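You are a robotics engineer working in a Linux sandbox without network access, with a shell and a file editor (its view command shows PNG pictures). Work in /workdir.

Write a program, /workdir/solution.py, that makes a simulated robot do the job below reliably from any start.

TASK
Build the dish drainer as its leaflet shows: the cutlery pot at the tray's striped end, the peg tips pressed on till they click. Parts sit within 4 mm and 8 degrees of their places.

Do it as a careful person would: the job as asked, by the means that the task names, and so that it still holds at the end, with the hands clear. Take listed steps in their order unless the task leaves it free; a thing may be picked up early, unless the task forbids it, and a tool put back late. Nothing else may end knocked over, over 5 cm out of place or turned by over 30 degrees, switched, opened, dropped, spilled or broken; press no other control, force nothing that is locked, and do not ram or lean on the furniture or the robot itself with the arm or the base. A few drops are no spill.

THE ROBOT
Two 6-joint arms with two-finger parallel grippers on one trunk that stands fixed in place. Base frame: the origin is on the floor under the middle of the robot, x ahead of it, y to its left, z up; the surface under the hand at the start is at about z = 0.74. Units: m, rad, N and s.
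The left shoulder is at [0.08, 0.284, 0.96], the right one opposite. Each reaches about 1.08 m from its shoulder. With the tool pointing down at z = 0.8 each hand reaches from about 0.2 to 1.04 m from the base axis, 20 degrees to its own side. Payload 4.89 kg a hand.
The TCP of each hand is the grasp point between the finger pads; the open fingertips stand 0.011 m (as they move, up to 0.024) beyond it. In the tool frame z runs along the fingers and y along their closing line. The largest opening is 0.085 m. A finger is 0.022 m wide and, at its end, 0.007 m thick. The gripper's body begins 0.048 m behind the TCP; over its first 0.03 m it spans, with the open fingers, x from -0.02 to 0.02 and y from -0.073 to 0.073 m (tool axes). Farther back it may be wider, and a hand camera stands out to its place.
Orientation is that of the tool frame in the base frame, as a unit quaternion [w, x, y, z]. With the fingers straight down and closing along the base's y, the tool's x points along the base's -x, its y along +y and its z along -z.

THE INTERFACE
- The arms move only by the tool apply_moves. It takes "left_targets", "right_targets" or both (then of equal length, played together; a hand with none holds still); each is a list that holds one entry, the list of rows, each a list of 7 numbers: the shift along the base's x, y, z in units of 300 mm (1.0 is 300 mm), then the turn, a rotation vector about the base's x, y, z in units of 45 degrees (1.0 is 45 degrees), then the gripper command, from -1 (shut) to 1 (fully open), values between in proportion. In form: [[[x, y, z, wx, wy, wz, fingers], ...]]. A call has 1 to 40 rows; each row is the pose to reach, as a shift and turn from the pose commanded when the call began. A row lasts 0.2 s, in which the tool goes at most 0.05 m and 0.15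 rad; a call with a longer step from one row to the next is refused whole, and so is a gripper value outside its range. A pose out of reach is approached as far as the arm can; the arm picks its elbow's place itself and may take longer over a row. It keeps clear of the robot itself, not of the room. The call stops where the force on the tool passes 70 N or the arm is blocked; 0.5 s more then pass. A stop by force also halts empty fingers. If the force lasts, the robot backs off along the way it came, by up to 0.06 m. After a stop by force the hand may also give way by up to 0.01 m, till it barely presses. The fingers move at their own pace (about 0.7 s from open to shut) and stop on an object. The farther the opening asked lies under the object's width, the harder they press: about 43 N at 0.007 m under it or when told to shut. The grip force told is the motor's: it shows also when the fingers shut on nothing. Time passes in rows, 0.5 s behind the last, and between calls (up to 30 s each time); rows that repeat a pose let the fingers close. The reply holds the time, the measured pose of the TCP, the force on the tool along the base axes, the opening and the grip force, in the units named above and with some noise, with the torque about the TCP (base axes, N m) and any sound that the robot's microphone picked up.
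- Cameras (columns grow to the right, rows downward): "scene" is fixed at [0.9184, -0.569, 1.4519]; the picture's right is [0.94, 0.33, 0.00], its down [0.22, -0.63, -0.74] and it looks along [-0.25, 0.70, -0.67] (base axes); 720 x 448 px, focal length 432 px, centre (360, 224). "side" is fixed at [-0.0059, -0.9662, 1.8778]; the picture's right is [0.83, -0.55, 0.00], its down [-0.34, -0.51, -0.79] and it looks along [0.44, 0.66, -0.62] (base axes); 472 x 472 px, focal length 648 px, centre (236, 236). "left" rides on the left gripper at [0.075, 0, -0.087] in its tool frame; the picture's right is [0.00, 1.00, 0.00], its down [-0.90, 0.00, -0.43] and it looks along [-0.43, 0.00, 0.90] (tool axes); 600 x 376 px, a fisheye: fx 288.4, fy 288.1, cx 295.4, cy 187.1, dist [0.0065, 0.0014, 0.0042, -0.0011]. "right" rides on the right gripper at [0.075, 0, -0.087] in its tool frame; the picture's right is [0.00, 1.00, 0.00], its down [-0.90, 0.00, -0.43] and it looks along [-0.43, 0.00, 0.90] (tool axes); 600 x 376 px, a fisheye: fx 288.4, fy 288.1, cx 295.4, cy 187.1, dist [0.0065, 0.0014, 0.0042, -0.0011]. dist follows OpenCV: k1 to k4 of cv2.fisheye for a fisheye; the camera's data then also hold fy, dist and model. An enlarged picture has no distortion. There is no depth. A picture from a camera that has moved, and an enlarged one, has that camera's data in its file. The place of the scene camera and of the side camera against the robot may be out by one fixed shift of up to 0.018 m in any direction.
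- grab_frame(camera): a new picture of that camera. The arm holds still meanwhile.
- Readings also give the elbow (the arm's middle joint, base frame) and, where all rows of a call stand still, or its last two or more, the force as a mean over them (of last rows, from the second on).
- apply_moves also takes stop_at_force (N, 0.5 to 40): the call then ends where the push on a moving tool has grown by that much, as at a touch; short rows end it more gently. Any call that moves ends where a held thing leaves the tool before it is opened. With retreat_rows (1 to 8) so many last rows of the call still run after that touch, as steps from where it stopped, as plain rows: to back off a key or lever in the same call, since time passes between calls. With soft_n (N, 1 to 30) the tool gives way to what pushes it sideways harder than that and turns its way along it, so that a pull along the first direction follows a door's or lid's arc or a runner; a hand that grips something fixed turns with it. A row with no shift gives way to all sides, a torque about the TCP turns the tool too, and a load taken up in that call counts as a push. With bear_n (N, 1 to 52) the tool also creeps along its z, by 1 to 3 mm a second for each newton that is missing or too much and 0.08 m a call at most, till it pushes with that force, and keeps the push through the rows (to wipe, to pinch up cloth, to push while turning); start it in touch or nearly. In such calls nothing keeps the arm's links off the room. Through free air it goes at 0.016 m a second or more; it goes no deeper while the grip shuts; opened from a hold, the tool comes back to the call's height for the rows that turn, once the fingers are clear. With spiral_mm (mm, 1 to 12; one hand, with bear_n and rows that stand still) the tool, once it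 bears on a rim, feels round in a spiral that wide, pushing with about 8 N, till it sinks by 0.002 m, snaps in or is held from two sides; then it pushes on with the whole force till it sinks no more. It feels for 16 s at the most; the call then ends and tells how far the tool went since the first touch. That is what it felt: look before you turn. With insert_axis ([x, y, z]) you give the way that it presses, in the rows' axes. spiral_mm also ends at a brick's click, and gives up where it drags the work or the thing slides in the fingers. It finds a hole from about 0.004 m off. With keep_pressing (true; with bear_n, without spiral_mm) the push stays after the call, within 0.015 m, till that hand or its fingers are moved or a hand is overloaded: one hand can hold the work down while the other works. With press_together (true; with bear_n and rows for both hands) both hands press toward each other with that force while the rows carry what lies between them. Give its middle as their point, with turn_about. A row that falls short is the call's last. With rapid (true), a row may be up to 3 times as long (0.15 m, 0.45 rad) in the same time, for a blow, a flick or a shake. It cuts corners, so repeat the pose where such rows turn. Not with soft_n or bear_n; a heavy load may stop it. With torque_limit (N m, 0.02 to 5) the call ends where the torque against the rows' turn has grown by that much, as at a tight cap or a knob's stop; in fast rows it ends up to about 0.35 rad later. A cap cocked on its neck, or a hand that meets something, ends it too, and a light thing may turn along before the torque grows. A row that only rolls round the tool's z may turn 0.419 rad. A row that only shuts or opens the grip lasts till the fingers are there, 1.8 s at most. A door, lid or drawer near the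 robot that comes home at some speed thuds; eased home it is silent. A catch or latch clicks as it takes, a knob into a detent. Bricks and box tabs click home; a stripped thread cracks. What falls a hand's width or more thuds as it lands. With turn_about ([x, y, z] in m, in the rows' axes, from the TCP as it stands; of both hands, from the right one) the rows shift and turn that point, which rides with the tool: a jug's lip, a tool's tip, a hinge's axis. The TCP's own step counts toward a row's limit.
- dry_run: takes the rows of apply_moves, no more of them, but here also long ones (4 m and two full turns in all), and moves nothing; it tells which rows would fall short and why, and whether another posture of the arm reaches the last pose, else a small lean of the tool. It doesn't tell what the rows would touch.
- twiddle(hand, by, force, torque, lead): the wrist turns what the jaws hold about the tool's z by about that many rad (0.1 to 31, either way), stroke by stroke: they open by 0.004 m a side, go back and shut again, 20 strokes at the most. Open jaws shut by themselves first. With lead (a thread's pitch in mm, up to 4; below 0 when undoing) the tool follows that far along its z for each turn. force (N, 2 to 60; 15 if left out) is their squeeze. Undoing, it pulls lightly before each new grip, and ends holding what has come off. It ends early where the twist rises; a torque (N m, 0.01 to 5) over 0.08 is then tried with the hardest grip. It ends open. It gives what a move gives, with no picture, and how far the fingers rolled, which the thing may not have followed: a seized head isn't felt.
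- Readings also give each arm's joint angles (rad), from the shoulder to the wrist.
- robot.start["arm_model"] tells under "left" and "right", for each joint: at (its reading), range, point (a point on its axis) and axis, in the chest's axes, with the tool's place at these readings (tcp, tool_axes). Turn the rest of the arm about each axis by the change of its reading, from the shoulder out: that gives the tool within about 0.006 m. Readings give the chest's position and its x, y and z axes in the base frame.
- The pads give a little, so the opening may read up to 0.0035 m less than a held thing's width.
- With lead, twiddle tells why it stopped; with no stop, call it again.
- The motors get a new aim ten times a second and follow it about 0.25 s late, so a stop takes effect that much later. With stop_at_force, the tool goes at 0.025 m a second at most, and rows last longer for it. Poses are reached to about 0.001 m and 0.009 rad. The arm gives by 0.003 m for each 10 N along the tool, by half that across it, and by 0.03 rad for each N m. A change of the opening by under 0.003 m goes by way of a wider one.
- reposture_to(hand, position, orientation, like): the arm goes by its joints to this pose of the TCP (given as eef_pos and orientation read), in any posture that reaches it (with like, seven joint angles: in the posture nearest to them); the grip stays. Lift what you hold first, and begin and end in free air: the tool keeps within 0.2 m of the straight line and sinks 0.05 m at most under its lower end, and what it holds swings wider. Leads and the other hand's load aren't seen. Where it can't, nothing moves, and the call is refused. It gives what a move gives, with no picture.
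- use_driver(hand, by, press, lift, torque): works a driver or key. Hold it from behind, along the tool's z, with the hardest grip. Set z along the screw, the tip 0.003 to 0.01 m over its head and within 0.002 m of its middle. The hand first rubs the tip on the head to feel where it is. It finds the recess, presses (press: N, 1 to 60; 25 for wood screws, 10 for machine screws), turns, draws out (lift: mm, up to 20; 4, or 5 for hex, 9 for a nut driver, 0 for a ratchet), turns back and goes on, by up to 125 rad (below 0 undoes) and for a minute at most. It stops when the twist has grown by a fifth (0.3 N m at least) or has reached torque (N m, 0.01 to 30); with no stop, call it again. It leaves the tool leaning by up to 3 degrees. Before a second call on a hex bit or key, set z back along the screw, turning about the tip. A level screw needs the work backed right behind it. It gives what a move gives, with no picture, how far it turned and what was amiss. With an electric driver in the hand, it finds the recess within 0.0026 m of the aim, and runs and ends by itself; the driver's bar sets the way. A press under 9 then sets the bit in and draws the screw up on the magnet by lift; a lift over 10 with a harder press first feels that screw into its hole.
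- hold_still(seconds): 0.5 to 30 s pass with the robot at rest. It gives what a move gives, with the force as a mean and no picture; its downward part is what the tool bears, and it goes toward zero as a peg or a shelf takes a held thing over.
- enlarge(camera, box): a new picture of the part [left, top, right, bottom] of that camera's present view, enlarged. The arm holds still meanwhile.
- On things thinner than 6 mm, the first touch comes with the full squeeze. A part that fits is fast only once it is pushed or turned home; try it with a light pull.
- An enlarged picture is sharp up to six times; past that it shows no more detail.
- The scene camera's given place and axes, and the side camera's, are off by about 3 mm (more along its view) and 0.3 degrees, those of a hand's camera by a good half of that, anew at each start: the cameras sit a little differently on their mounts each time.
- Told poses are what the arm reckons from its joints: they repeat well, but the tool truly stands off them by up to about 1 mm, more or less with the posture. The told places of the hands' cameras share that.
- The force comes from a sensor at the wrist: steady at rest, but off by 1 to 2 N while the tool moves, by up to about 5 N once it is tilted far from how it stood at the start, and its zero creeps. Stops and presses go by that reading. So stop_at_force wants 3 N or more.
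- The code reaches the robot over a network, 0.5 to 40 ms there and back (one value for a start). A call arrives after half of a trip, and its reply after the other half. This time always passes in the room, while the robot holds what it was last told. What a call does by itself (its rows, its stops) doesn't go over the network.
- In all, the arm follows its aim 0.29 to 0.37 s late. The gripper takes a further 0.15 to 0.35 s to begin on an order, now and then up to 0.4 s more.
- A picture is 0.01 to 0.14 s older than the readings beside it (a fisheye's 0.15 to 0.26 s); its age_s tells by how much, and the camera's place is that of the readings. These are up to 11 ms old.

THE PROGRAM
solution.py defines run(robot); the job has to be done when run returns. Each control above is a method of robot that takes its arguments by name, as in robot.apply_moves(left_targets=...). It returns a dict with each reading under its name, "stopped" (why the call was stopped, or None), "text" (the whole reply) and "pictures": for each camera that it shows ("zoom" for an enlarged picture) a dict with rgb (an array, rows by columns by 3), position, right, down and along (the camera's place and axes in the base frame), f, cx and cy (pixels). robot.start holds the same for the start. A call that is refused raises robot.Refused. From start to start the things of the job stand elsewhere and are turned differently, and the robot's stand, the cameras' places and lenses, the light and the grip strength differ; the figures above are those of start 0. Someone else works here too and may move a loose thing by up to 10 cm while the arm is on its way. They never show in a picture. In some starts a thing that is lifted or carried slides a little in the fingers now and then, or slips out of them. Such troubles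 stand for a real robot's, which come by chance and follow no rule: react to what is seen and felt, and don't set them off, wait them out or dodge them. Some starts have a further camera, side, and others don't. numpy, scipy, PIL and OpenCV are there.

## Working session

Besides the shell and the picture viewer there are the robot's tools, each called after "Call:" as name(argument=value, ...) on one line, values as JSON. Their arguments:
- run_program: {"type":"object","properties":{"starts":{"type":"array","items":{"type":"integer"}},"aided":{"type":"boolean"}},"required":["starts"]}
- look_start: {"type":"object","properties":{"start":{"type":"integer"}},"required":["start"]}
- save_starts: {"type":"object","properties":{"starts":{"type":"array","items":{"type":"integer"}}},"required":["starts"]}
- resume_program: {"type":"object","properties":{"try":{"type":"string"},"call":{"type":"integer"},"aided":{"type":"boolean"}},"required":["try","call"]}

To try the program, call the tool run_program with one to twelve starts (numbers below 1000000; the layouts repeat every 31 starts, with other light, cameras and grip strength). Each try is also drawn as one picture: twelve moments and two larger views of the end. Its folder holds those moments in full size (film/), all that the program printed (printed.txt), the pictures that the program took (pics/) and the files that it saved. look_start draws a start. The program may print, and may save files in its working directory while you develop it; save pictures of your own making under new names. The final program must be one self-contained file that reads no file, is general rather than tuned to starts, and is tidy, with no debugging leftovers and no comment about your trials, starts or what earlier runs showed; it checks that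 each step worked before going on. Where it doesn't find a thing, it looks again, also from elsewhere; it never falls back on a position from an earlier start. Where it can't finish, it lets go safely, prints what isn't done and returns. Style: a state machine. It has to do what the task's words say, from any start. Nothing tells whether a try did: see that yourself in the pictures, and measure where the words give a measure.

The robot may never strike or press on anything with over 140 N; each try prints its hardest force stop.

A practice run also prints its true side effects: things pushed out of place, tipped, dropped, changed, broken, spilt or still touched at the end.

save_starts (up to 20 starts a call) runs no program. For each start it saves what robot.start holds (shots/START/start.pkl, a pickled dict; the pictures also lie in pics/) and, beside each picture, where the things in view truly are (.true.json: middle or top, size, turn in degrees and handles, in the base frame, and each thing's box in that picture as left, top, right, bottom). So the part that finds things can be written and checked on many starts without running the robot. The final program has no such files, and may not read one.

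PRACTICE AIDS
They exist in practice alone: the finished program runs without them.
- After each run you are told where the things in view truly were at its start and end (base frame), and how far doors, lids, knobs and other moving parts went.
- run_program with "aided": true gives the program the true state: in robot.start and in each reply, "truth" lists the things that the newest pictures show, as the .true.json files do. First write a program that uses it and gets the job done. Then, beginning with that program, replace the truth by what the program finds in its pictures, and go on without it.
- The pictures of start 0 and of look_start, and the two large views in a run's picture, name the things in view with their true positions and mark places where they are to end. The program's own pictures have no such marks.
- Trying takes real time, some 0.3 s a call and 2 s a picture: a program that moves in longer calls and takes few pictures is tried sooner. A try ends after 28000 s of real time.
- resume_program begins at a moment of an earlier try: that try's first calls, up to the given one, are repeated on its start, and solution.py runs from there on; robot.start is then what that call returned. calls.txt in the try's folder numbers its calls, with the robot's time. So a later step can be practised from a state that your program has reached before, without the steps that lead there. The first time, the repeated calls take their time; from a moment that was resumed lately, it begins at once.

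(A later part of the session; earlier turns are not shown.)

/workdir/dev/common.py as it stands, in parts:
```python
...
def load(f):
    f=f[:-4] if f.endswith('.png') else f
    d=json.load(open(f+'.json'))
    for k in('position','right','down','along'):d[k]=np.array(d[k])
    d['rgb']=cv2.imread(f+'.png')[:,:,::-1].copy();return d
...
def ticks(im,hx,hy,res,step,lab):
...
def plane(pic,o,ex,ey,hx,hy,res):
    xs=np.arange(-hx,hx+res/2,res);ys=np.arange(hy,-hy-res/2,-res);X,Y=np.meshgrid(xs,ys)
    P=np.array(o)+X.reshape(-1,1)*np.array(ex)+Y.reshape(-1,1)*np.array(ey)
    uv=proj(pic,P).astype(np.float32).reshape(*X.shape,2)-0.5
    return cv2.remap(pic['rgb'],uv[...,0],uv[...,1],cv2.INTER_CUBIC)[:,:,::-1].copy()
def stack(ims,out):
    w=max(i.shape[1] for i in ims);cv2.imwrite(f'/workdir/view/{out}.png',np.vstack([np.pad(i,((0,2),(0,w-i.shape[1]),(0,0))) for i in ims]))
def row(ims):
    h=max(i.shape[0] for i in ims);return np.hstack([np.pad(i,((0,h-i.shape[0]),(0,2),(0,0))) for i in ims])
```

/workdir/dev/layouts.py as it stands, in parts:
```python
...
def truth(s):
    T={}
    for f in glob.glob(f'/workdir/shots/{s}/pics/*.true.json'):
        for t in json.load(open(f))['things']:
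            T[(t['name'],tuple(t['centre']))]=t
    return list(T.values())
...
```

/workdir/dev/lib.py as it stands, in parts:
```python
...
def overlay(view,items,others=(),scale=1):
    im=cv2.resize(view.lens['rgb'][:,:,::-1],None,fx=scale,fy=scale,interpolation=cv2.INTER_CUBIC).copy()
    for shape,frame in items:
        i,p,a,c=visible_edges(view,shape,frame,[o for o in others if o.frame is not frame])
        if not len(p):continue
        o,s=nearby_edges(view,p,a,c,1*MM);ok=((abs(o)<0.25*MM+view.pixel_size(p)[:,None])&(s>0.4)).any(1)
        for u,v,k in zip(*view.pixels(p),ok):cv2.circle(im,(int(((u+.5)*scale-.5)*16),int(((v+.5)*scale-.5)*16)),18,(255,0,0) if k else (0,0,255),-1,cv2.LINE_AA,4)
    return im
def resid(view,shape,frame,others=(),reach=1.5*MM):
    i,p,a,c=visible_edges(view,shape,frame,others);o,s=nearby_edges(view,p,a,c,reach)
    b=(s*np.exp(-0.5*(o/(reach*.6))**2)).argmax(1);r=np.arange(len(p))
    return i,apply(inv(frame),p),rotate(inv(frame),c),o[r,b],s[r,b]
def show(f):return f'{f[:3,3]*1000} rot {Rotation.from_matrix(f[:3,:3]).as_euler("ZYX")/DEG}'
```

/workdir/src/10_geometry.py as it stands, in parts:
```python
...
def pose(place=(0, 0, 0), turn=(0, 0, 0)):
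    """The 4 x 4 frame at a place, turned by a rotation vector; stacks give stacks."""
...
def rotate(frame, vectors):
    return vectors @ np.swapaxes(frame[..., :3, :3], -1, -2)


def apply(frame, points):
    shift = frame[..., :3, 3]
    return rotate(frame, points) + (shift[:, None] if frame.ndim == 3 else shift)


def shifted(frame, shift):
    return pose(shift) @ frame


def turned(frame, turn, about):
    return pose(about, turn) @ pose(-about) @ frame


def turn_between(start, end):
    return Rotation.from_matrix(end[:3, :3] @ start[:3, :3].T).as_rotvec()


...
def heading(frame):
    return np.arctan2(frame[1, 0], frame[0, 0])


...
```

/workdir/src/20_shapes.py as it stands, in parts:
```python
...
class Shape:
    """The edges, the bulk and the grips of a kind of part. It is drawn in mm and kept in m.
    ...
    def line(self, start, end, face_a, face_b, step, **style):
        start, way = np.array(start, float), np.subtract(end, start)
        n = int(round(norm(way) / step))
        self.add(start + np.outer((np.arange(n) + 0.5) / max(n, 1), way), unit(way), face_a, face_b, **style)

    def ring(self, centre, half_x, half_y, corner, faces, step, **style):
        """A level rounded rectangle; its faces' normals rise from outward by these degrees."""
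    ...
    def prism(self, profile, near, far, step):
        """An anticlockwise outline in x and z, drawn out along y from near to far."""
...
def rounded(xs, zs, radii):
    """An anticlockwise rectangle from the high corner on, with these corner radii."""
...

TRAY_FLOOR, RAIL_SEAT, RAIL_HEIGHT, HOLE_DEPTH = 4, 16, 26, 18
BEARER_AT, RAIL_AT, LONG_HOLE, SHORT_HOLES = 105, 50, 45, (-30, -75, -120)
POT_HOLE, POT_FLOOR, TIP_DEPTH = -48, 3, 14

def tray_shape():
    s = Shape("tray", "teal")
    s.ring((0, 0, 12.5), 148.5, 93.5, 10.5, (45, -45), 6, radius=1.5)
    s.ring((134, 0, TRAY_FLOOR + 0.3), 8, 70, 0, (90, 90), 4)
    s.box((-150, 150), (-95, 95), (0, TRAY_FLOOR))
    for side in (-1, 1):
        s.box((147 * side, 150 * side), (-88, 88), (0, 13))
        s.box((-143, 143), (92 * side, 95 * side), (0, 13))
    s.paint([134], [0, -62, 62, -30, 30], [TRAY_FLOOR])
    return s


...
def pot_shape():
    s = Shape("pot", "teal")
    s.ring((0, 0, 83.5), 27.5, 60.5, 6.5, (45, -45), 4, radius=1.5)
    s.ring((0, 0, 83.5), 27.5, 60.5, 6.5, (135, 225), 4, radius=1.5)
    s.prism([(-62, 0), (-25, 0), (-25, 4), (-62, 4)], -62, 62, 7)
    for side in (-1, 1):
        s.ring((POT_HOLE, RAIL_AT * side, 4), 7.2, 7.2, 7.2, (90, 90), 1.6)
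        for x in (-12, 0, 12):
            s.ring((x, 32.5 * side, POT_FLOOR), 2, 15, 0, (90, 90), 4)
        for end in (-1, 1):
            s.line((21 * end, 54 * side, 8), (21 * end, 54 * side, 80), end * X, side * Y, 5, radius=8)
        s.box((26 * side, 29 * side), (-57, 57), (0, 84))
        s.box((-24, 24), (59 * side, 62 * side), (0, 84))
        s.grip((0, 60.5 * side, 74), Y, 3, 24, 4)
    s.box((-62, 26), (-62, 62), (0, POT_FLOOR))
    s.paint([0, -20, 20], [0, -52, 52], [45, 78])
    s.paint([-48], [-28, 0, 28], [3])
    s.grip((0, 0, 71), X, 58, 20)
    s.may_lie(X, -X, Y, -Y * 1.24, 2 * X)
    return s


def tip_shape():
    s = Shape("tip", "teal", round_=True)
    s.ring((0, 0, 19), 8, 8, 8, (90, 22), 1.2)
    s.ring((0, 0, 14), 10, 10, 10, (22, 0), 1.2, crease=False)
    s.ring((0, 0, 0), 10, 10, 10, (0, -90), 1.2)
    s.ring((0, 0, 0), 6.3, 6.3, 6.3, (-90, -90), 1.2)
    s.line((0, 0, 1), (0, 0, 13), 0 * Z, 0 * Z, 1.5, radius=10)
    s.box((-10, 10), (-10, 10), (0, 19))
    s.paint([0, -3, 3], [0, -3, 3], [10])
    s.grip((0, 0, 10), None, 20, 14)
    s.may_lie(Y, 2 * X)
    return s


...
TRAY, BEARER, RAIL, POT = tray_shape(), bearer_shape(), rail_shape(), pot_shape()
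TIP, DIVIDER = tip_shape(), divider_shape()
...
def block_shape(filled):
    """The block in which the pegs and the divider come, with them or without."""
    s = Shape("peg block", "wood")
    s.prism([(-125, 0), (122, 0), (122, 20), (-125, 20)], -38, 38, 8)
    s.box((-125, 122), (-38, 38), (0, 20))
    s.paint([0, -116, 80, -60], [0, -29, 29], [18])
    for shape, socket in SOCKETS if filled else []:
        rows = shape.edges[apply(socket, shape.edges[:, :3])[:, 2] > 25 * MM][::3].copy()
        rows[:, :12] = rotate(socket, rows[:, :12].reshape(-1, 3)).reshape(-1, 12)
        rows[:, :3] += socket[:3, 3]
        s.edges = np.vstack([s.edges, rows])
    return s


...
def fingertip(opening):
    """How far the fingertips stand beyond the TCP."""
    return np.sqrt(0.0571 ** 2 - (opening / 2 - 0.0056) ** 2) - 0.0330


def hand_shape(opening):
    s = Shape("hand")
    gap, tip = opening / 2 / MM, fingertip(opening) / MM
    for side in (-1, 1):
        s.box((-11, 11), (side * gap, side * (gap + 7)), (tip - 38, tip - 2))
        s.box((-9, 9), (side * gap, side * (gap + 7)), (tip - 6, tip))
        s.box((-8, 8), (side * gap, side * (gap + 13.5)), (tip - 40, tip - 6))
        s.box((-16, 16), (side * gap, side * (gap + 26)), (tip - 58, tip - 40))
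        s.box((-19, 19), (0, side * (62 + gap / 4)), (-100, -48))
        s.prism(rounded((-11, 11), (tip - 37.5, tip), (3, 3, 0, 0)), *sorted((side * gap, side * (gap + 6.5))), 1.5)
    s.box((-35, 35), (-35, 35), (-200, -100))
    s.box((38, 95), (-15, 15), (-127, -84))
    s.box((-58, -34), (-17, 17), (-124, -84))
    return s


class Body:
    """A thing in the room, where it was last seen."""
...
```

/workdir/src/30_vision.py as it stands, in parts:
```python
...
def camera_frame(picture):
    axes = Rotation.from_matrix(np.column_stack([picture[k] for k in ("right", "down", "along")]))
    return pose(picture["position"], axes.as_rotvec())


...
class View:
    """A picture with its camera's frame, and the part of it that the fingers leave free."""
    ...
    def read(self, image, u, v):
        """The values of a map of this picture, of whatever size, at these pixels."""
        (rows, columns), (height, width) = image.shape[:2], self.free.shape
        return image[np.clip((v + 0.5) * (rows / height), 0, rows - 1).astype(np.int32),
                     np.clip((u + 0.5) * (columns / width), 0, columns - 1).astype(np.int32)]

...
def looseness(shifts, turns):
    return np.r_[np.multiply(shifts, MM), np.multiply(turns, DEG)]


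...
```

Call:
run_program(starts=[6,16], aided=true)

```text
start 6: the program ran to its end; ended at 115 s after 65 calls; force stops 0; side effects: none; picture: runs/006_start6/film.png
truly, at the start (base frame, m): enamel drainer tray middle [0.641, 0.037, 0.747], turned -17.0 degrees; notched bearer middle [0.652, 0.506, 0.754], turned -63.0 degrees; drilled rail middle [0.623, 0.245, 0.753], turned -3.0 degrees; notched bearer middle [0.74, 0.378, 0.754], turned 89.0 degrees; drilled rail middle [0.646, 0.328, 0.753], turned 4.0 degrees; short peg middle [0.552, -0.158, 0.784], turned -90.0 degrees; short peg middle [0.552, -0.206, 0.784], turned -90.0 degrees; short peg middle [0.602, -0.158, 0.784], turned -90.0 degrees; short peg middle [0.602, -0.206, 0.784], turned -90.0 degrees; short peg middle [0.652, -0.158, 0.784], turned -90.0 degrees; short peg middle [0.652, -0.206, 0.784], turned -90.0 degrees; long peg middle [0.702, -0.158, 0.806], turned -90.0 degrees; long peg middle [0.702, -0.206, 0.806], turned -90.0 degrees; cutlery pot middle [0.733, -0.322, 0.782], turned 123.0 degrees; pot divider middle [0.757, -0.182, 0.793], turned -90.0 degrees; peg tip middle [0.564, -0.296, 0.749], turned 13.0 degrees
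truly, at the end (base frame, m): enamel drainer tray middle [0.641, 0.037, 0.747], turned -17.0 degrees; notched bearer middle [0.652, 0.506, 0.754], turned -63.0 degrees; drilled rail middle [0.623, 0.245, 0.753], turned -3.0 degrees; notched bearer middle [0.74, 0.378, 0.754], turned 89.0 degrees; drilled rail middle [0.646, 0.328, 0.753], turned 4.0 degrees; short peg middle [0.552, -0.158, 0.784], turned -90.0 degrees; short peg middle [0.552, -0.206, 0.784], turned -90.0 degrees; short peg middle [0.602, -0.158, 0.784], turned -90.0 degrees; short peg middle [0.602, -0.206, 0.784], turned -90.0 degrees; short peg middle [0.652, -0.158, 0.784], turned -90.0 degrees; short peg middle [0.652, -0.206, 0.784], turned -90.0 degrees; long peg middle [0.702, -0.158, 0.806], turned -90.0 degrees; long peg middle [0.702, -0.206, 0.806], turned -90.0 degrees; cutlery pot middle [0.733, -0.322, 0.782], turned 123.0 degrees; pot divider middle [0.757, -0.182, 0.793], turned -90.0 degrees; peg tip middle [0.564, -0.296, 0.749], turned 13.0 degrees

start 16: the program ran to its end; ended at 115 s after 65 calls; force stops 0; side effects: none; picture: runs/006_start16/film.png
truly, at the start (base frame, m): enamel drainer tray middle [0.68, 0.13, 0.747], turned -161.0 degrees; notched bearer middle [0.782, 0.509, 0.754], turned -82.0 degrees; drilled rail middle [0.687, 0.361, 0.753], turned -1.0 degrees; notched bearer middle [0.587, 0.536, 0.754], turned 136.0 degrees; drilled rail middle [0.674, 0.305, 0.753], turned -2.0 degrees; short peg middle [0.652, -0.058, 0.784], turned -90.0 degrees; short peg middle [0.652, -0.106, 0.784], turned -90.0 degrees; short peg middle [0.702, -0.058, 0.784], turned -90.0 degrees; short peg middle [0.702, -0.106, 0.784], turned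 -90.0 degrees; short peg middle [0.752, -0.058, 0.784], turned -90.0 degrees; short peg middle [0.752, -0.106, 0.784], turned -90.0 degrees; long peg middle [0.802, -0.058, 0.806], turned -90.0 degrees; long peg middle [0.802, -0.106, 0.806], turned -90.0 degrees; cutlery pot middle [0.731, -0.226, 0.782], turned 113.0 degrees; pot divider middle [0.857, -0.082, 0.793], turned -90.0 degrees; peg tip middle [0.509, -0.052, 0.749], turned -158.0 degrees
truly, at the end (base frame, m): enamel drainer tray middle [0.68, 0.13, 0.747], turned -161.0 degrees; notched bearer middle [0.782, 0.509, 0.754], turned -82.0 degrees; drilled rail middle [0.687, 0.361, 0.753], turned -1.0 degrees; notched bearer middle [0.587, 0.536, 0.754], turned 136.0 degrees; drilled rail middle [0.674, 0.305, 0.753], turned -2.0 degrees; short peg middle [0.652, -0.058, 0.784], turned -90.0 degrees; short peg middle [0.652, -0.106, 0.784], turned -90.0 degrees; short peg middle [0.702, -0.058, 0.784], turned -90.0 degrees; short peg middle [0.702, -0.106, 0.784], turned -90.0 degrees; short peg middle [0.752, -0.058, 0.784], turned -90.0 degrees; short peg middle [0.752, -0.106, 0.784], turned -90.0 degrees; long peg middle [0.802, -0.058, 0.806], turned -90.0 degrees; long peg middle [0.802, -0.106, 0.806], turned -90.0 degrees; cutlery pot middle [0.731, -0.226, 0.782], turned 113.0 degrees; pot divider middle [0.857, -0.082, 0.793], turned -90.0 degrees; peg tip middle [0.509, -0.052, 0.749], turned -158.0 degrees
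```

```bash
cd /workdir; sed -i 's/^POT_HOLE, POT_FLOOR, TIP_DEPTH = -48/POT_HOLE, POT_FLOOR, TIP_DEPTH = -47/' src/20_shapes.py
cat > dev/ba.py <<'E'
import sys;sys.path.insert(0,'/workdir/dev')
from lib import *
from scipy.optimize import least_squares
def ba(items,frames,its=(4,2,1,0.7)):
    # items: (key,shape,pic)
    C=np.eye(4);keys=list(frames)
    for reach in its:
        M=[]
        for k,s,p in items:
            v=View(p,camera_frame(p)@C);r=fit([v],s,frames[k],ON_TABLE*[1,1,3,2,2,1],reaches=(reach*MM,min(reach,1.5)*MM,0.7*MM))
            i,q,n,o,w=resid(v,s,r.frame,reach=0.7*MM);ok=(w>0.5)&(abs(o)<0.8*MM)
            rel=inv(v.frame)@r.frame;nc=rotate(rel,n[ok]);M.append((k,camera_frame(p),q[ok],nc,(nc*apply(rel,q[ok])).sum(1)+o[ok]))
        def un(x):return C@pose(x[:3],x[3:6]),{k:frames[k]@pose(x[6+4*j:9+4*j],x[9+4*j]*Z) for j,k in enumerate(keys)}
        def f(x):
            c,F=un(x);return np.concatenate([((apply(inv(T@c)@F[k],q)*n).sum(1)-d)*1000 for k,T,q,n,d in M]+[x[:3]*300])
        r=least_squares(f,np.zeros(6+4*len(keys)),loss='soft_l1',f_scale=0.1,x_scale=1e-3);C,frames=un(r.x)
    print('C',show(C),'med',np.median(abs(r.fun)).round(3),{k:show(v) for k,v in frames.items()})
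    return C,frames
if __name__=='__main__':
  out={}
  for s in(6,16):
    log=pickle.load(open(f'runs/006_start{s}/cal.pkl','rb'));T={t['name']:t for t in truth(s)}
    F=lambda n:pose((*T[n]['centre'][:2],0.74),T[n]['yaw']*DEG*Z)
    out[s,'right']=ba([('pot',POT,l[2]) for l in log if l[1]=='pot']+[('tip',TIP,l[2]) for l in log if l[1]=='tip'],dict(pot=F('cutlery pot')@pose((0.0165,0,0)),tip=F('peg tip')))
    out[s,'left']=ba([('tray',TRAY,l[2]) for l in log if l[1]=='tray'],dict(tray=F('enamel drainer tray')))
    for h in('left','right'):
        A=[];E=[]
        for l in log:
            if l[0]!=h:continue
            q=l[3]['_orientation'];tool=pose(l[3]['_eef_pos'],Rotation.from_quat([*q[1:],q[0]]).as_rotvec());m=inv(tool)@camera_frame(l[2]);A.append(m)
            cmd=np.eye(4);cmd[:3,:3]=l[5];cmd[:3,3]=l[4];E.append(inv(cmd)@camera_frame(l[2]))
        for n,B in(('read',A),('cmd',E)):
            d=np.array([np.r_[(b@inv(B[0]))[:3,3],turn_between(B[0],b)]*1000 for b in B]);print(s,h,n,'mount',np.mean(B,0)[:3,3]*1000,'std',d.std(0))
        C,Fr=out[s,h];print('   corrected',show(np.mean(A,0)@C))
        k,sh=('pot',POT) if h=='right' else ('tray',TRAY)
        print('   per view',*[(fit([View(l[2],camera_frame(l[2])@C)],sh,Fr[k],ON_TABLE,reaches=(MM,MM)).frame-Fr[k])[:3,3]*1000 for l in log if l[1]==k])
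  pickle.dump(out,open('dev/ba.pkl','wb'))
E
python3 dev/ba.py
```

```text
C [-0.28 -0.37  0.86] rot [ 0.57 -0.2  -0.13] med 0.153 {'pot': '[ 724.43 -307.91  742.24] rot [122.88   0.     0.  ]', 'tip': '[ 563.97 -294.72  741.11] rot [12.38  0.    0.  ]'}
C [ 0.86 -0.76 -2.68] rot [ 0.29 -0.14 -0.01] med 0.083 {'tray': '[640.21  35.66 741.42] rot [-17.05   0.     0.  ]'}
6 left read mount [ 74.88  -0.61 -87.63] std [0.29 0.53 0.18 1.03 0.75 0.39]
6 left cmd mount [ 75.1   -0.7  -87.74] std [0.41 0.69 0.13 1.34 0.88 1.03]
   corrected [ 76.72   0.25 -89.72] rot [ 90.24   0.04 -25.45]
   per view [ 0.03 -0.05  0.07] [ 0.26  0.11 -0.22] [-0.11 -0.09  0.09] [-0.28  0.05 -0.01] [ 0.12 -0.06 -0.02] [ 0.2   0.56 -0.05]
6 right read mount [ 74.75   0.14 -88.03] std [0.44 0.41 0.21 1.02 0.98 0.83]
6 right cmd mount [ 74.67  -0.03 -87.91] std [0.49 0.44 0.27 1.27 1.44 1.93]
   corrected [ 74.72  -0.14 -87.1 ] rot [ 90.53   0.1  -25.6 ]
   per view [-0.08 -0.09 -0.01] [-0.09  0.02 -0.23] [-0.03 -0.04  0.37] [ 0.32 -0.01  0.08] [ 0.11  0.04 -0.03] [-0.07  0.06  0.5 ] [-0.01  0.07 -0.29]
C [ 1.84 -0.44 -0.7 ] rot [-0.01  0.11 -0.11] med 0.18 {'pot': '[ 724.95 -210.65  741.38] rot [112.99   0.     0.  ]', 'tip': '[509.71 -52.61 739.13] rot [-157.95    0.      0.  ]'}
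C [ 0.13 -0.17 -1.4 ] rot [0.08 0.02 0.1 ] med 0.102 {'tray': '[679.12 129.36 740.88] rot [-160.97    0.      0.  ]'}
16 left read mount [ 75.52  -0.06 -87.73] std [0.4  0.41 0.18 0.84 0.19 0.63]
16 left cmd mount [ 75.48   0.04 -87.44] std [0.46 0.48 0.3  1.17 1.59 1.32]
   corrected [ 76.28   0.07 -88.91] rot [ 90.08   0.04 -25.43]
   per view [-0.11 -0.06 -0.03] [ 0.14  0.1  -0.11] [ 0.09 -0.1   0.19] [-0.15 -0.2  -0.04] [ 0.17  0.14 -0.03] [-0.04  0.06  0.06]
16 right read mount [ 74.87  -0.28 -87.99] std [0.42 0.28 0.16 0.63 1.1  0.67]
16 right cmd mount [ 75.04  -0.46 -88.01] std [0.56 0.39 0.22 1.65 1.99 1.51]
   corrected [ 75.57   1.56 -88.44] rot [ 89.94   0.11 -25.62]
   per view [-0.01  0.01 -0.1 ] [ 0.07 -0.1  -0.32] [0.07 0.1  0.21] [ 0.15 -0.29 -1.3 ] [-0.44 -0.06  0.16] [ 0.22 -0.1   0.87] [0.21 0.   0.04]
```

```bash
cd /workdir; python3 - <<'E'
import sys;sys.path.insert(0,'dev')
from lib import *
from scipy.optimize import least_squares
out=pickle.load(open('dev/ba.pkl','rb'))
for s in(6,16):
  log=pickle.load(open(f'runs/006_start{s}/cal.pkl','rb'))
  for h in('left','right'):
    L=[l for l in log if l[0]==h];Cs=np.array([camera_frame(l[2]) for l in L]);P=np.array([l[3]['_eef_pos'] for l in L])
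    A=np.concatenate([np.hstack([c[:3,:3],np.eye(3)[:,:2]]) for c in Cs]);b=(P-Cs[:,:3,3]).ravel()
    x=np.linalg.lstsq(A,b,rcond=None)[0];print(s,h,x*1000,(A@x-b).reshape(-1,3).std(0)*1000)
    x=np.linalg.lstsq(A[:,:3],b,rcond=None)[0];r=(A[:,:3]@x-b).reshape(-1,3)*1000
    if s==6:
        for l,e in zip(L,r):print('  ',l[1],e,(l[3]['_eef_pos']-l[4])*1000,round(heading(l[5])/DEG))
s=6;log=pickle.load(open(f'runs/006_start{s}/cal.pkl','rb'));C,F=out[s,'right']
def cp(p):
    T=camera_frame(p)@C;return dict(p,position=T[:3,3],right=T[:3,0],down=T[:3,1],along=T[:3,2])
B=[cp(l[2]) for l in log if l[1]=='block']
ims=[overlay(View(l[2],camera_frame(l[2])@C),[(POT,F['pot'])]) for l in log if l[1]=='pot']
stack([row([ims[0],ims[3],ims[5]]),row([ticks(plane(B[1],[0.652,-0.181+0.04,0.7412],X,Z,0.14,0.03,0.0002),0.14,0.03,0.0002,0.002,5)]),ticks(plane(B[2],[0.652-0.12,-0.181,0.7412],-Y,Z,0.06,0.03,0.0002),0.06,0.03,0.0002,0.002,5)],'a')
E
```

```text
6 left [  0.05  29.97 111.27   0.06   0.69] [0.16 0.18 0.14]
   fingers [ 0.06 -0.42  0.05] [-0.5 -0.5  0. ] 180
   fingers [ 0.06 -0.42  0.05] [-0.5 -0.5  0. ] 180
   fingers [ 0.06 -0.42  0.05] [-0.5 -0.5  0. ] 180
   fingers [ 0.06 -0.42  0.05] [-0.5 -0.5  0. ] 180
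   fingers [ 0.06 -0.43 -0.05] [-0.4 -0.4  0.1] 180
   tray [-0.27 -0.09  0.03] [-0.1 -0.1  0. ] 180
   tray [ 0.62 -0.34 -0.35] [ 0.  -0.1  0.3] 90
   tray [-0.08 -1.23  0.1 ] [0.29 0.35 0.  ] 10
   tray [ 0.   -0.53 -0.22] [0.41 0.06 0.5 ] 130
   tray [-0.6  -0.51  0.09] [ 0.22 -0.19  0.1 ] -110
   tray [-0.44 -0.27  0.13] [-0.36 -0.04  0.1 ] -110
6 right [ -0.12  29.88 111.76  -0.58  -0.29] [0.22 0.14 0.16]
   fingers [0.28 0.04 0.  ] [ 0.  -0.1  0. ] 180
   fingers [0.28 0.04 0.  ] [ 0.  -0.1  0. ] 180
   fingers [0.28 0.04 0.  ] [ 0.  -0.1  0. ] 180
   fingers [0.28 0.04 0.  ] [ 0.  -0.1  0. ] 180
   fingers [0.28 0.04 0.  ] [ 0.  -0.1  0. ] 180
   pot [ 0.07  0.09 -0.  ] [ 0.1  0.1 -0.3] 180
   pot [0.24 0.35 0.26] [-0.28 -0.11 -0.3 ] 110
   pot [0.88 0.5  0.22] [-0.36  0.11 -0.5 ] 40
   pot [ 0.46  0.54 -0.07] [ 0.06 -0.32 -0.2 ] 130
   pot [0.64 0.19 0.04] [ 0.4  -0.44  0.2 ] -120
   pot [0.72 0.22 0.17] [ 0.21 -0.04 -0.6 ] -50
   pot [ 0.58  0.34 -0.3 ] [ 0.49 -0.46 -0.1 ] -160
   block [ 0.13  0.32 -0.34] [ 0.1 -0.7  0.3] 180
   block [ 0.11  0.24 -0.06] [-0.3 -0.4  0.3] 90
   block [ 0.71  0.15 -0.12] [ 0.1  0.4 -0.3] 180
   block [0.85 0.13 0.24] [-0.2  0.3 -0.2] -90
   block [1.28 0.22 0.21] [ 0.1 -0.6 -0.6] -30
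   tip [-0.2   0.08 -0.16] [ 0.2 -0.4  0. ] 180
   tip [0.3  0.52 0.26] [ 0.3  -0.02  0.  ] 120
16 left [ -0.    30.03 111.52   0.67   0.16] [0.08 0.06 0.17]
16 right [  0.04  29.79 111.74  -0.25   0.46] [0.19 0.16 0.1 ]
```

View /workdir/view/a.png

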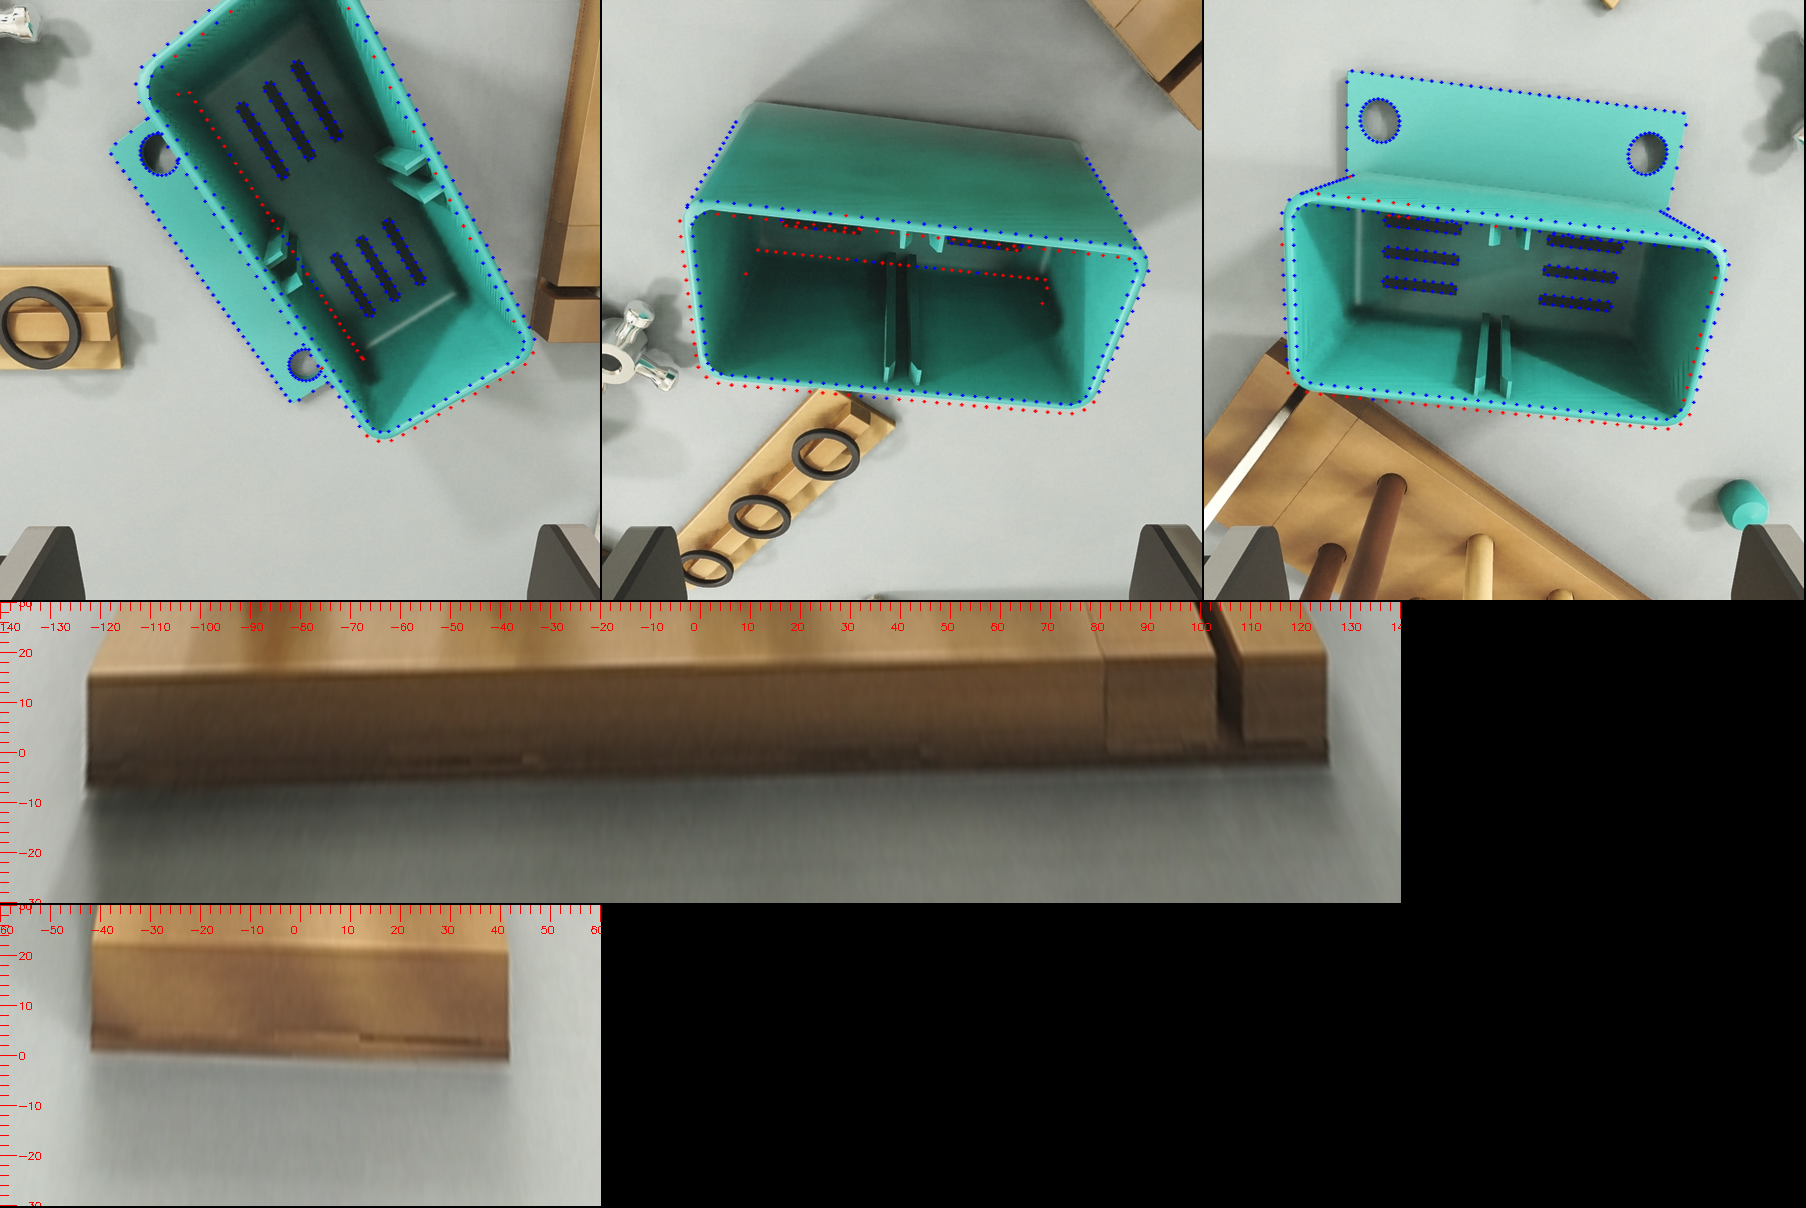

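```bash
cd /workdir; cat > dev/dims.py <<'E'
import sys;sys.path.insert(0,'/workdir/dev')
from lib import *
def tune(make,par,obs,loose,reaches=(3,3,2,1.5,1,0.7,0.5)):
    # obs: [view, frame, others]
    names=list(par)
    for reach in reaches:
        s=make(**par);D=[]
        for n in names:
            e=make(**{**par,n:par[n]+1e-4}).edges
            if e.shape!=s.edges.shape:e=2*s.edges-make(**{**par,n:par[n]-1e-4}).edges
            D.append((e-s.edges)/1e-4)
        J=[];b=[];W=[]
        for k,(v,f,oth) in enumerate(obs):
            i,q,n,o,w=resid(v,s,f,oth,reach*MM);j=np.zeros((len(i),len(names)+6*len(obs)))
            for m,d in enumerate(D):j[:,m]=(d[i,:3]*n).sum(1)+d[i,12]
            j[:,len(names)+6*k:][:,:6]=np.hstack([n,np.cross(q-s.centre,n)]);J.append(j);b.append(o);W.append(w)
        J=np.vstack(J);b=np.concatenate(b);W=np.concatenate(W);x=np.zeros(J.shape[1])
        K=np.diag(np.r_[np.full(len(names),1/9),np.tile(1/loose**2,len(obs))])
        for c in(1,.7,.5,.3,.2,.2):
            w=W/(1+((b-J@x)/(c*reach*MM))**2)**2/(0.3*MM)**2;x=np.linalg.solve((J.T*w)@J+K,(J.T*w)@b)
        par={n:par[n]+x[m] for m,n in enumerate(names)}
        for k,o in enumerate(obs):d=x[len(names)+6*k:][:6];o[1]=o[1]@shifted(turned(np.eye(4),d[3:],s.centre),d[:3])
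    print({k:round(float(v),2) for k,v in par.items()},'med',np.median(abs(b-J@x)[W>.4])*1000);return make(**par)
def pot(hx,corner,fx,fy,fz,hole,hr,sz,sx,sy,r,wall):
    s=Shape('p');s.ring((0,0,85-r),hx-r,62-r,corner-r,(45,-45),4,radius=r);s.ring((0,0,85-r),hx-wall+r,62-wall+r,corner-wall+r,(135,225),4,radius=r)
    s.prism([(-fx,0),(-28,0),(-28,fz),(-fx,fz)],-fy,fy,7)
    for side in(-1,1):
        s.ring((hole,50*side,fz),hr,hr,hr,(90,90),1.6)
        for x in(-sx,0,sx):s.ring((x,sy*side,sz),2.01,15.01,0,(90,90),4)
        for end in(-1,1):s.line(((hx-corner)*end,(62-corner)*side,8),((hx-corner)*end,(62-corner)*side,80),end*X,side*Y,5,radius=corner)
    s.boxes,s.skin=POT.boxes,POT.skin;return s
def block(a,hy,h):
    s=Shape('b');s.prism([(-a,0),(125,0),(125,h),(-a,h)],-hy,hy,8);s.box((-a,125),(-hy,hy),(0,h));return s
def tray(r,corner,sx,sw,sy,sz):
    s=Shape('t');s.ring((0,0,14-r),150-r,95-r,corner-r,(45,-45),4.1,radius=r);s.ring((sx,0,sz),sw,sy,0,(90,90),3.1);s.boxes,s.skin=TRAY.boxes,TRAY.skin;return s
def tip(top,h,sh):
    s=Shape('t',round_=True);s.ring((0,0,h),top,top,top,(90,22),1.2);s.ring((0,0,sh),10,10,10,(22,0),1.2,crease=False);s.ring((0,0,0),10,10,10,(0,-90),1.2);s.line((0,0,1),(0,0,13),0*Z,0*Z,1.5,radius=10);s.boxes,s.skin=TIP.boxes,TIP.skin;return s
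def peg(top,ch):
    s=Shape('t',round_=True);s.ring((0,0,125),top,top,top,(90,45),1.2);s.ring((0,0,125-ch),6,6,6,(45,0),1.2);s.line((0,0,25),(0,0,122),0*Z,0*Z,2.5,radius=6);s.boxes,s.skin=LONG_PEG.boxes,LONG_PEG.skin;return s
def pads(gap,tip,hx,th,r,ln):
    s=Shape('h')
    for side in(-1,1):
        ys=sorted((side*gap,side*(gap+th)));s.prism(rounded((-hx,hx),(tip-ln,tip),(r,r,0,0)),*ys,1.5);s.box((-hx,hx),ys,(tip-ln,tip-2))
    s.edges=s.edges[s.edges[:,2]>(tip-ln+4.01)*MM];return s
out=pickle.load(open('dev/ba.pkl','rb'));O={k:[] for k in('pot','tray','tip','block','fingers')};ims=[]
for st in(6,16):
    T={t['name']:t for t in truth(st)};blk=pose((T['pot divider']['centre'][0]-0.105,T['pot divider']['centre'][1],0.74))
    for l in pickle.load(open(f'runs/006_start{st}/cal.pkl','rb')):
        C,F=out[st,l[0]];v=View(l[2],camera_frame(l[2])@C)
        if l[1]=='fingers':
            q=l[3]['_orientation'];O['fingers'].append([v,pose(l[3]['_eef_pos'],Rotation.from_quat([*q[1:],q[0]]).as_rotvec()),l[3]['_grip_width']])
        elif l[1]=='block':O['block'].append([v,blk,[Body(s,blk@k) for s,k in SOCKETS]])
        else:O[l[1]].append([v,F[l[1]]@pose(-0.0012*Z*(l[1]=='pot')),[]])
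free=looseness((3,3,3),(.3,.3,1))
s=tune(pot,dict(hx=29.01,corner=8.1,fx=62.1,fy=62.1,fz=5.1,hole=-47,hr=7.2,sz=4.5,sx=12,sy=32.5,r=1.4,wall=3.01),O['pot'],free);ims.append(overlay(O['pot'][5][0],[(s,O['pot'][5][1])]));print(*[round(o[1][2,3]*1000,1) for o in O['pot']])
s=tune(block,dict(a=121.1,hy=42.1,h=22.1),O['block'],looseness((3,1,.5),(.2,.2,2)));print(*[show(o[1]) for o in O['block'][::5]])
s=tune(tray,dict(r=1.4,corner=12.1,sx=134,sw=8.01,sy=70.01,sz=4.3),O['tray'],free)
D='runs/005_start2/pics/'
def V(f):p=load(f);return View(p,camera_frame(p))
s=tune(tip,dict(top=8.01,h=19,sh=14),O['tip']+[[V(D+'033_zoom'),pose((0.586,-0.165,0.74)),[]]],looseness((3,3,3),(.1,.1,1)),(1.5,1,1,.7,.5))
s=tune(peg,dict(top=4.6,ch=1.5),[[V(D+'026_zoom'),pose((0.802,y,0.744)),[]] for y in(-0.2063,-0.158)],looseness((3,3,3),(.1,.1,1)),(1,.7,.5,.4))
for k in range(4):
    obs=[[o[0],o[1],[]] for o in O['fingers'][k::5]];w=np.mean([o[2] for o in O['fingers'][k::5]]);print('w',w*500,fingertip(w)*1000)
    s=tune(pads,dict(gap=w*500,tip=fingertip(w)*1000,hx=11.01,th=6.51,r=3.01,ln=37.51),obs,looseness((.3,.3,.1),(.1,.1,.2)),(2,1.5,1,1,.7,.5,.4))
    if k in(0,2):ims.append(overlay(obs[0][0],[(s,obs[0][1])]))
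stack([row(ims)],'a')
E
python3 dev/dims.py
```

```text
{'hx': 28.96, 'corner': 8.08, 'fx': 61.92, 'fy': 61.85, 'fz': 6.45, 'hole': -47.04, 'hr': 7.05, 'sz': 7.32, 'sx': 11.97, 'sy': 31.93, 'r': 0.46, 'wall': 8.0} med 0.039279044289034136
740.1 740.3 740.2 739.8 740.0 740.1 739.8 739.4 739.7 739.5 739.4 739.3 739.4 739.5
{'a': 119.83, 'hy': 41.96, 'h': 22.16} med 0.02743814649270715
[ 651.67 -181.85  740.14] rot [-0.46 -0.03 -0.05] [751.73 -82.17 739.63] rot [-0.02  0.09  0.01]
{'r': 0.01, 'corner': 12.26, 'sx': 134.11, 'sw': 8.04, 'sy': 70.06, 'sz': 5.06} med 0.03276840585095685
{'top': 7.89, 'h': 17.62, 'sh': 13.08} med 0.02432942321628521
{'top': 4.49, 'ch': 1.53} med 0.012415184968028847
w 42.6 10.49034375582699
{'gap': 43.41, 'tip': 12.2, 'hx': 12.32, 'th': 4.98, 'r': 7.48, 'ln': 37.51} med 0.022450049401105267
w 30.25 18.505218182238583
{'gap': 30.25, 'tip': 18.44, 'hx': 11.01, 'th': 6.63, 'r': 4.81, 'ln': 37.51} med 0.01641739486712166
w 17.650000000000002 22.814043931612765
{'gap': 17.71, 'tip': 22.85, 'hx': 11.01, 'th': 6.63, 'r': 4.93, 'ln': 37.51} med 0.014445686541211032
w 6.1375 24.097470116897465
{'gap': 6.18, 'tip': 24.17, 'hx': 10.95, 'th': 6.63, 'r': 4.83, 'ln': 37.51} med 0.01981028413104547
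```

View /workdir/view/a.png

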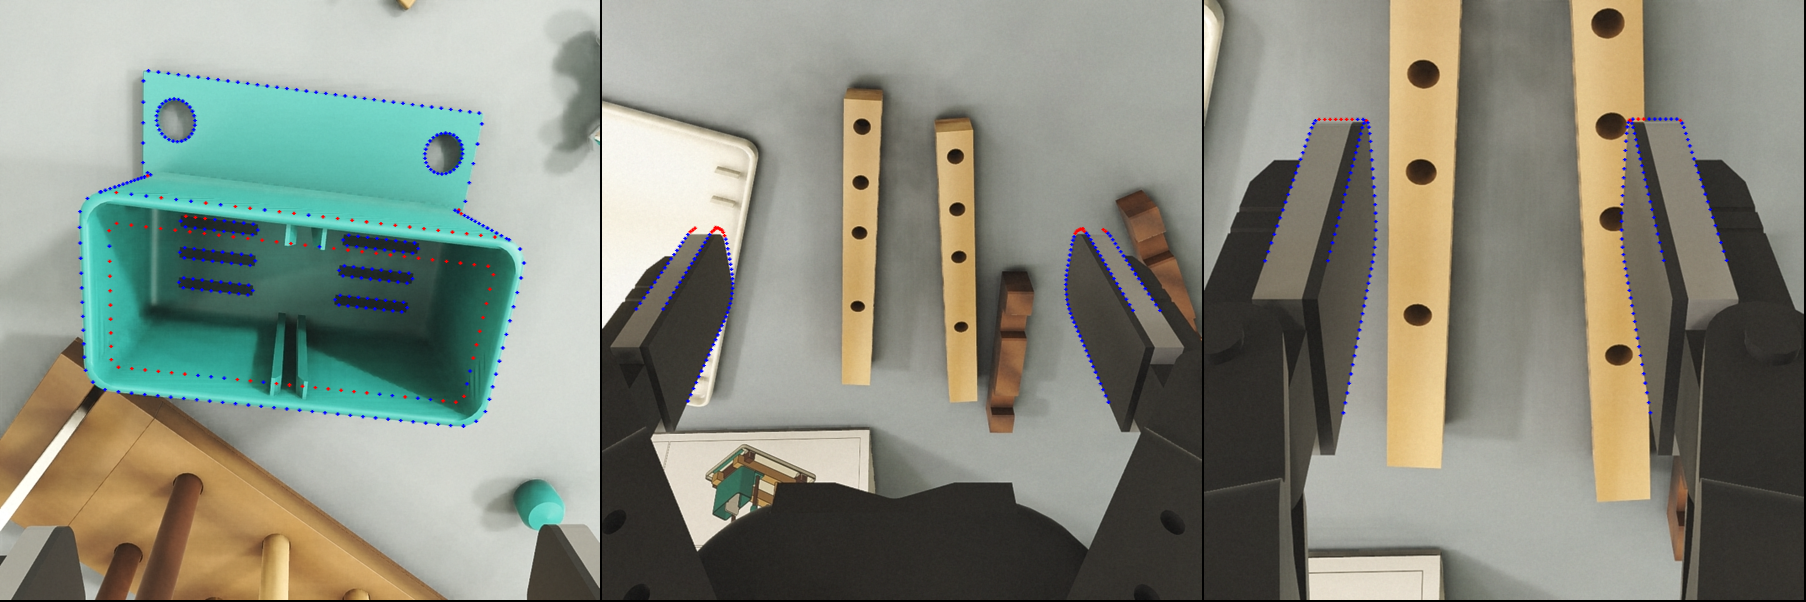

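```bash
cd /workdir; cat > dev/ed.py <<'E'
import glob
def rep(a,b,count=1):
    hits=[f for f in sorted(glob.glob('/workdir/src/*.py')) if a in open(f).read()]
    n=sum(open(f).read().count(a) for f in hits)
    assert n>=1 and (count==0 or n==count),(n,a)
    for f in hits:t=open(f).read();open(f,'w').write(t.replace(a,b))
def between(a,z,b):
    hits=[f for f in sorted(glob.glob('/workdir/src/*.py')) if a in open(f).read()];assert len(hits)==1,(hits,a)
    t=open(hits[0]).read();assert t.count(a)==1,a;i=t.index(a);j=t.index(z,i+len(a)) if z else len(t);open(hits[0],'w').write(t[:i]+b+t[j:])
E
python3 - <<'E'
import sys;sys.path.insert(0,'dev')
from ed import *
rep('s.ring((0, 0, 12.5), 148.5, 93.5, 10.5, (45, -45), 6, radius=1.5)','s.ring((0, 0, 14), 150, 95, 12, (90, 0), 6)')
rep('TRAY_FLOOR + 0.3','TRAY_FLOOR')
rep('HOLE_DEPTH = 4, 16','HOLE_DEPTH = 5, 17')
rep('-47, 3, 14','-47, 7, 14')
rep('''    s.ring((0, 0, 83.5), 27.5, 60.5, 6.5, (45, -45), 4, radius=1.5)
    s.ring((0, 0, 83.5), 27.5, 60.5, 6.5, (135, 225), 4, radius=1.5)
    s.prism([(-62, 0), (-25, 0), (-25, 4), (-62, 4)], -62, 62, 7)
''','''    s.prism([(-62, 0), (-29, 0), (-29, 6.5), (-62, 6.5)], -62, 62, 7)
    s.edges = s.edges[s.edges[:, 0] < -30 * MM]
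    s.ring((0, 0, 85), 29, 62, 8, (90, 0), 4, crease=False)
    s.ring((0, 0, 85), 26, 59, 5, (90, 180), 4, crease=False)
    s.line((29, -54, 0), (29, 54, 0), X, -Z, 5)
''')
rep('RAIL_AT * side, 4), 7.2, 7.2, 7.2','RAIL_AT * side, 6.5), 7, 7, 7')
rep('32.5 * side, POT_FLOOR)','32 * side, POT_FLOOR + 0.3)')
rep('s.box((-62, 26), (-62, 62), (0, POT_FLOOR))','s.box((-62, 26), (-62, 62), (0, 6.5))')
rep('s.ring((0, 0, 19), 8, 8, 8','s.ring((0, 0, 18.6), 8, 8, 8')
rep('''    s.prism([(-125, 0), (122, 0), (122, 20), (-125, 20)], -38, 38, 8)
    s.box((-125, 122), (-38, 38), (0, 20))''','''    s.prism([(-120, 0), (125, 0), (125, 22), (-120, 22)], -42, 42, 8)
    s.box((-120, 125), (-42, 42), (0, 22))''')
rep('[0, -116, 80, -60]','[0, -112, 80, -60]')
rep('''        s.prism(rounded((-11, 11), (tip - 37.5, tip), (3, 3, 0, 0)), *sorted((side * gap, side * (gap + 6.5))), 1.5)
''','''        s.prism([(11, tip - 37.5), (11, tip - 3), (8, tip), (-8, tip), (-11, tip - 3), (-11, tip - 37.5)],
                *sorted((side * gap, side * (gap + 6.6))), 1.5)
''')
t=open('dev/dims.py').read()
t=t.replace("def pot(hx,corner,fx,fy,fz,hole,hr,sz,sx,sy,r,wall):","def pot(hx,corner,fx,fy,fz,hole,hr,sz,sx,sy,wall,r=0):").replace("r=1.4,wall","wall").replace("(45,-45),4,radius=r","(90,0),4,crease=False").replace("(135,225),4,radius=r","(90,180),4,crease=False").replace("fz=5.1","fz=6.4").replace("sz=4.5","sz=7.3").replace("O['pot'],free","O['pot'],free,(1,1,.7,.5)").replace("-0.0012*Z","0*Z")
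t=t.replace("def tray(r,","def tray(").replace("sy,sz):\n    s=Shape('t');s.ring((0,0,14","sy,sz,r=0):\n    s=Shape('t');s.ring((0,0,14").replace("(45,-45),4.1,radius=r","(90,0),4.1,crease=False").replace("dict(r=1.4,corner=12.1","dict(corner=12.1")
t=t.replace("rounded((-hx,hx),(tip-ln,tip),(r,r,0,0))","[(hx,tip-ln),(hx,tip-r),(hx-c,tip-c),(hx-r,tip),(r-hx,tip),(c-hx,tip-c),(-hx,tip-r),(-hx,tip-ln)]").replace("th,r,ln):","th,r,ln,c,sil):").replace(";s.box((-hx,hx),ys",";s.line((hx,side*(gap+sil),tip-ln),(hx,side*(gap+sil),tip-r),X,X,1.5);s.box((-hx,hx),ys").replace("s.edges=s.edges[s.edges[:,2]>(tip-ln+4.01)*MM];","").replace("r=3.01,ln=37.51","r=4.01,ln=37.51,c=1.3,sil=1.6").replace("(2,1.5,1,1,.7,.5,.4)","(1.3,1,1,.7,.5,.4,.3)")
open('dev/dims.py','w').write(t)
E
python3 dev/ba.py | grep -v mount; python3 dev/dims.py
```

```text
C [-0.9   0.07  0.98] rot [ 0.56 -0.06 -0.05] med 0.085 {'pot': '[ 724.46 -307.94  739.61] rot [122.96   0.     0.  ]', 'tip': '[ 564.08 -294.83  741.31] rot [12.43  0.    0.  ]'}
C [ 0.63 -0.3  -2.08] rot [ 0.03 -0.01  0.12] med 0.097 {'tray': '[640.3   35.6  739.95] rot [-16.74   0.     0.  ]'}
   corrected [ 76.05   0.02 -89.38] rot [ 89.95   0.04 -25.31]
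   per view [-0.   -0.04 -0.03] [ 0.24  0.06 -0.23] [-0.05 -0.07  0.01] [-0.11 -0.03 -0.01] [ 0.19  0.02 -0.03] [-0.18 -0.13  0.31]
   corrected [ 74.27  -0.77 -87.18] rot [ 90.46   0.22 -25.51]
   per view [-0.11 -0.1   0.13] [-0.13  0.08  0.21] [-0.01 -0.07  0.15] [ 0.19  0.   -0.2 ] [0.13 0.   0.06] [-0.07  0.04  0.1 ] [ 0.03  0.16 -0.16]
C [ 1.76  0.12 -1.96] rot [-0.06  0.14 -0.16] med 0.084 {'pot': '[ 724.95 -210.73  740.45] rot [113.02   0.     0.  ]', 'tip': '[509.83 -52.67 740.9 ] rot [-157.89    0.      0.  ]'}
C [-0.23  0.7  -1.38] rot [-0.09  0.14  0.25] med 0.1 {'tray': '[679.07 129.33 740.08] rot [-160.76    0.      0.  ]'}
   corrected [ 75.49  -0.29 -89.27] rot [ 89.87   0.08 -25.27]
   per view [-0.2  -0.13 -0.09] [ 0.07  0.02 -0.11] [ 0.03 -0.07  0.05] [-0.14 -0.14  0.01] [ 0.13  0.19 -0.05] [ 0.08 -0.36  0.52]
   corrected [ 75.6    1.47 -89.82] rot [ 89.88   0.12 -25.67]
   per view [ 0.06  0.03 -0.03] [ 0.02 -0.08  0.13] [0.03 0.09 0.01] [ 0.04 -0.14 -0.19] [-0.31  0.   -0.08] [0.22 0.01 0.03] [-0.03 -0.05 -0.  ]
{'hx': 28.96, 'corner': 8.06, 'fx': 61.92, 'fy': 61.85, 'fz': 6.83, 'hole': -47.05, 'hr': 7.05, 'sz': 7.68, 'sx': 11.97, 'sy': 31.93, 'wall': 2.99} med 0.031212469129929036
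739.8 739.9 739.9 739.5 739.7 739.7 739.5 740.4 740.7 740.5 740.4 740.3 740.5 740.5
{'a': 120.45, 'hy': 42.07, 'h': 22.22} med 0.028897033605280634
[ 652.21 -181.75  739.41] rot [-0.39  0.04 -0.04] [752.45 -82.15 740.33] rot [0.03 0.05 0.01]
{'corner': 12.2, 'sx': 134.0, 'sw': 8.01, 'sy': 70.01, 'sz': 4.3} med 0.026391245169551332
{'top': 7.89, 'h': 17.62, 'sh': 13.09} med 0.024028712027085567
{'top': 4.49, 'ch': 1.53} med 0.012415184968028847
w 42.6 10.49034375582699
{'gap': 42.57, 'tip': 9.91, 'hx': 10.94, 'th': 6.61, 'r': 3.47, 'ln': 37.34, 'c': 1.38, 'sil': 1.55} med 0.01173934688260741
w 30.25 18.505218182238583
{'gap': 30.11, 'tip': 17.89, 'hx': 10.95, 'th': 6.61, 'r': 3.55, 'ln': 37.35, 'c': 1.36, 'sil': 1.56} med 0.010783518507990822
w 17.650000000000002 22.814043931612765
{'gap': 17.63, 'tip': 22.16, 'hx': 10.97, 'th': 6.6, 'r': 3.87, 'ln': 37.42, 'c': 1.33, 'sil': 1.58} med 0.008428922568789745
w 6.1375 24.097470116897465
{'gap': 6.14, 'tip': 23.33, 'hx': 10.96, 'th': 6.59, 'r': 4.23, 'ln': 37.36, 'c': 1.29, 'sil': 1.58} med 0.011943286539327955
```

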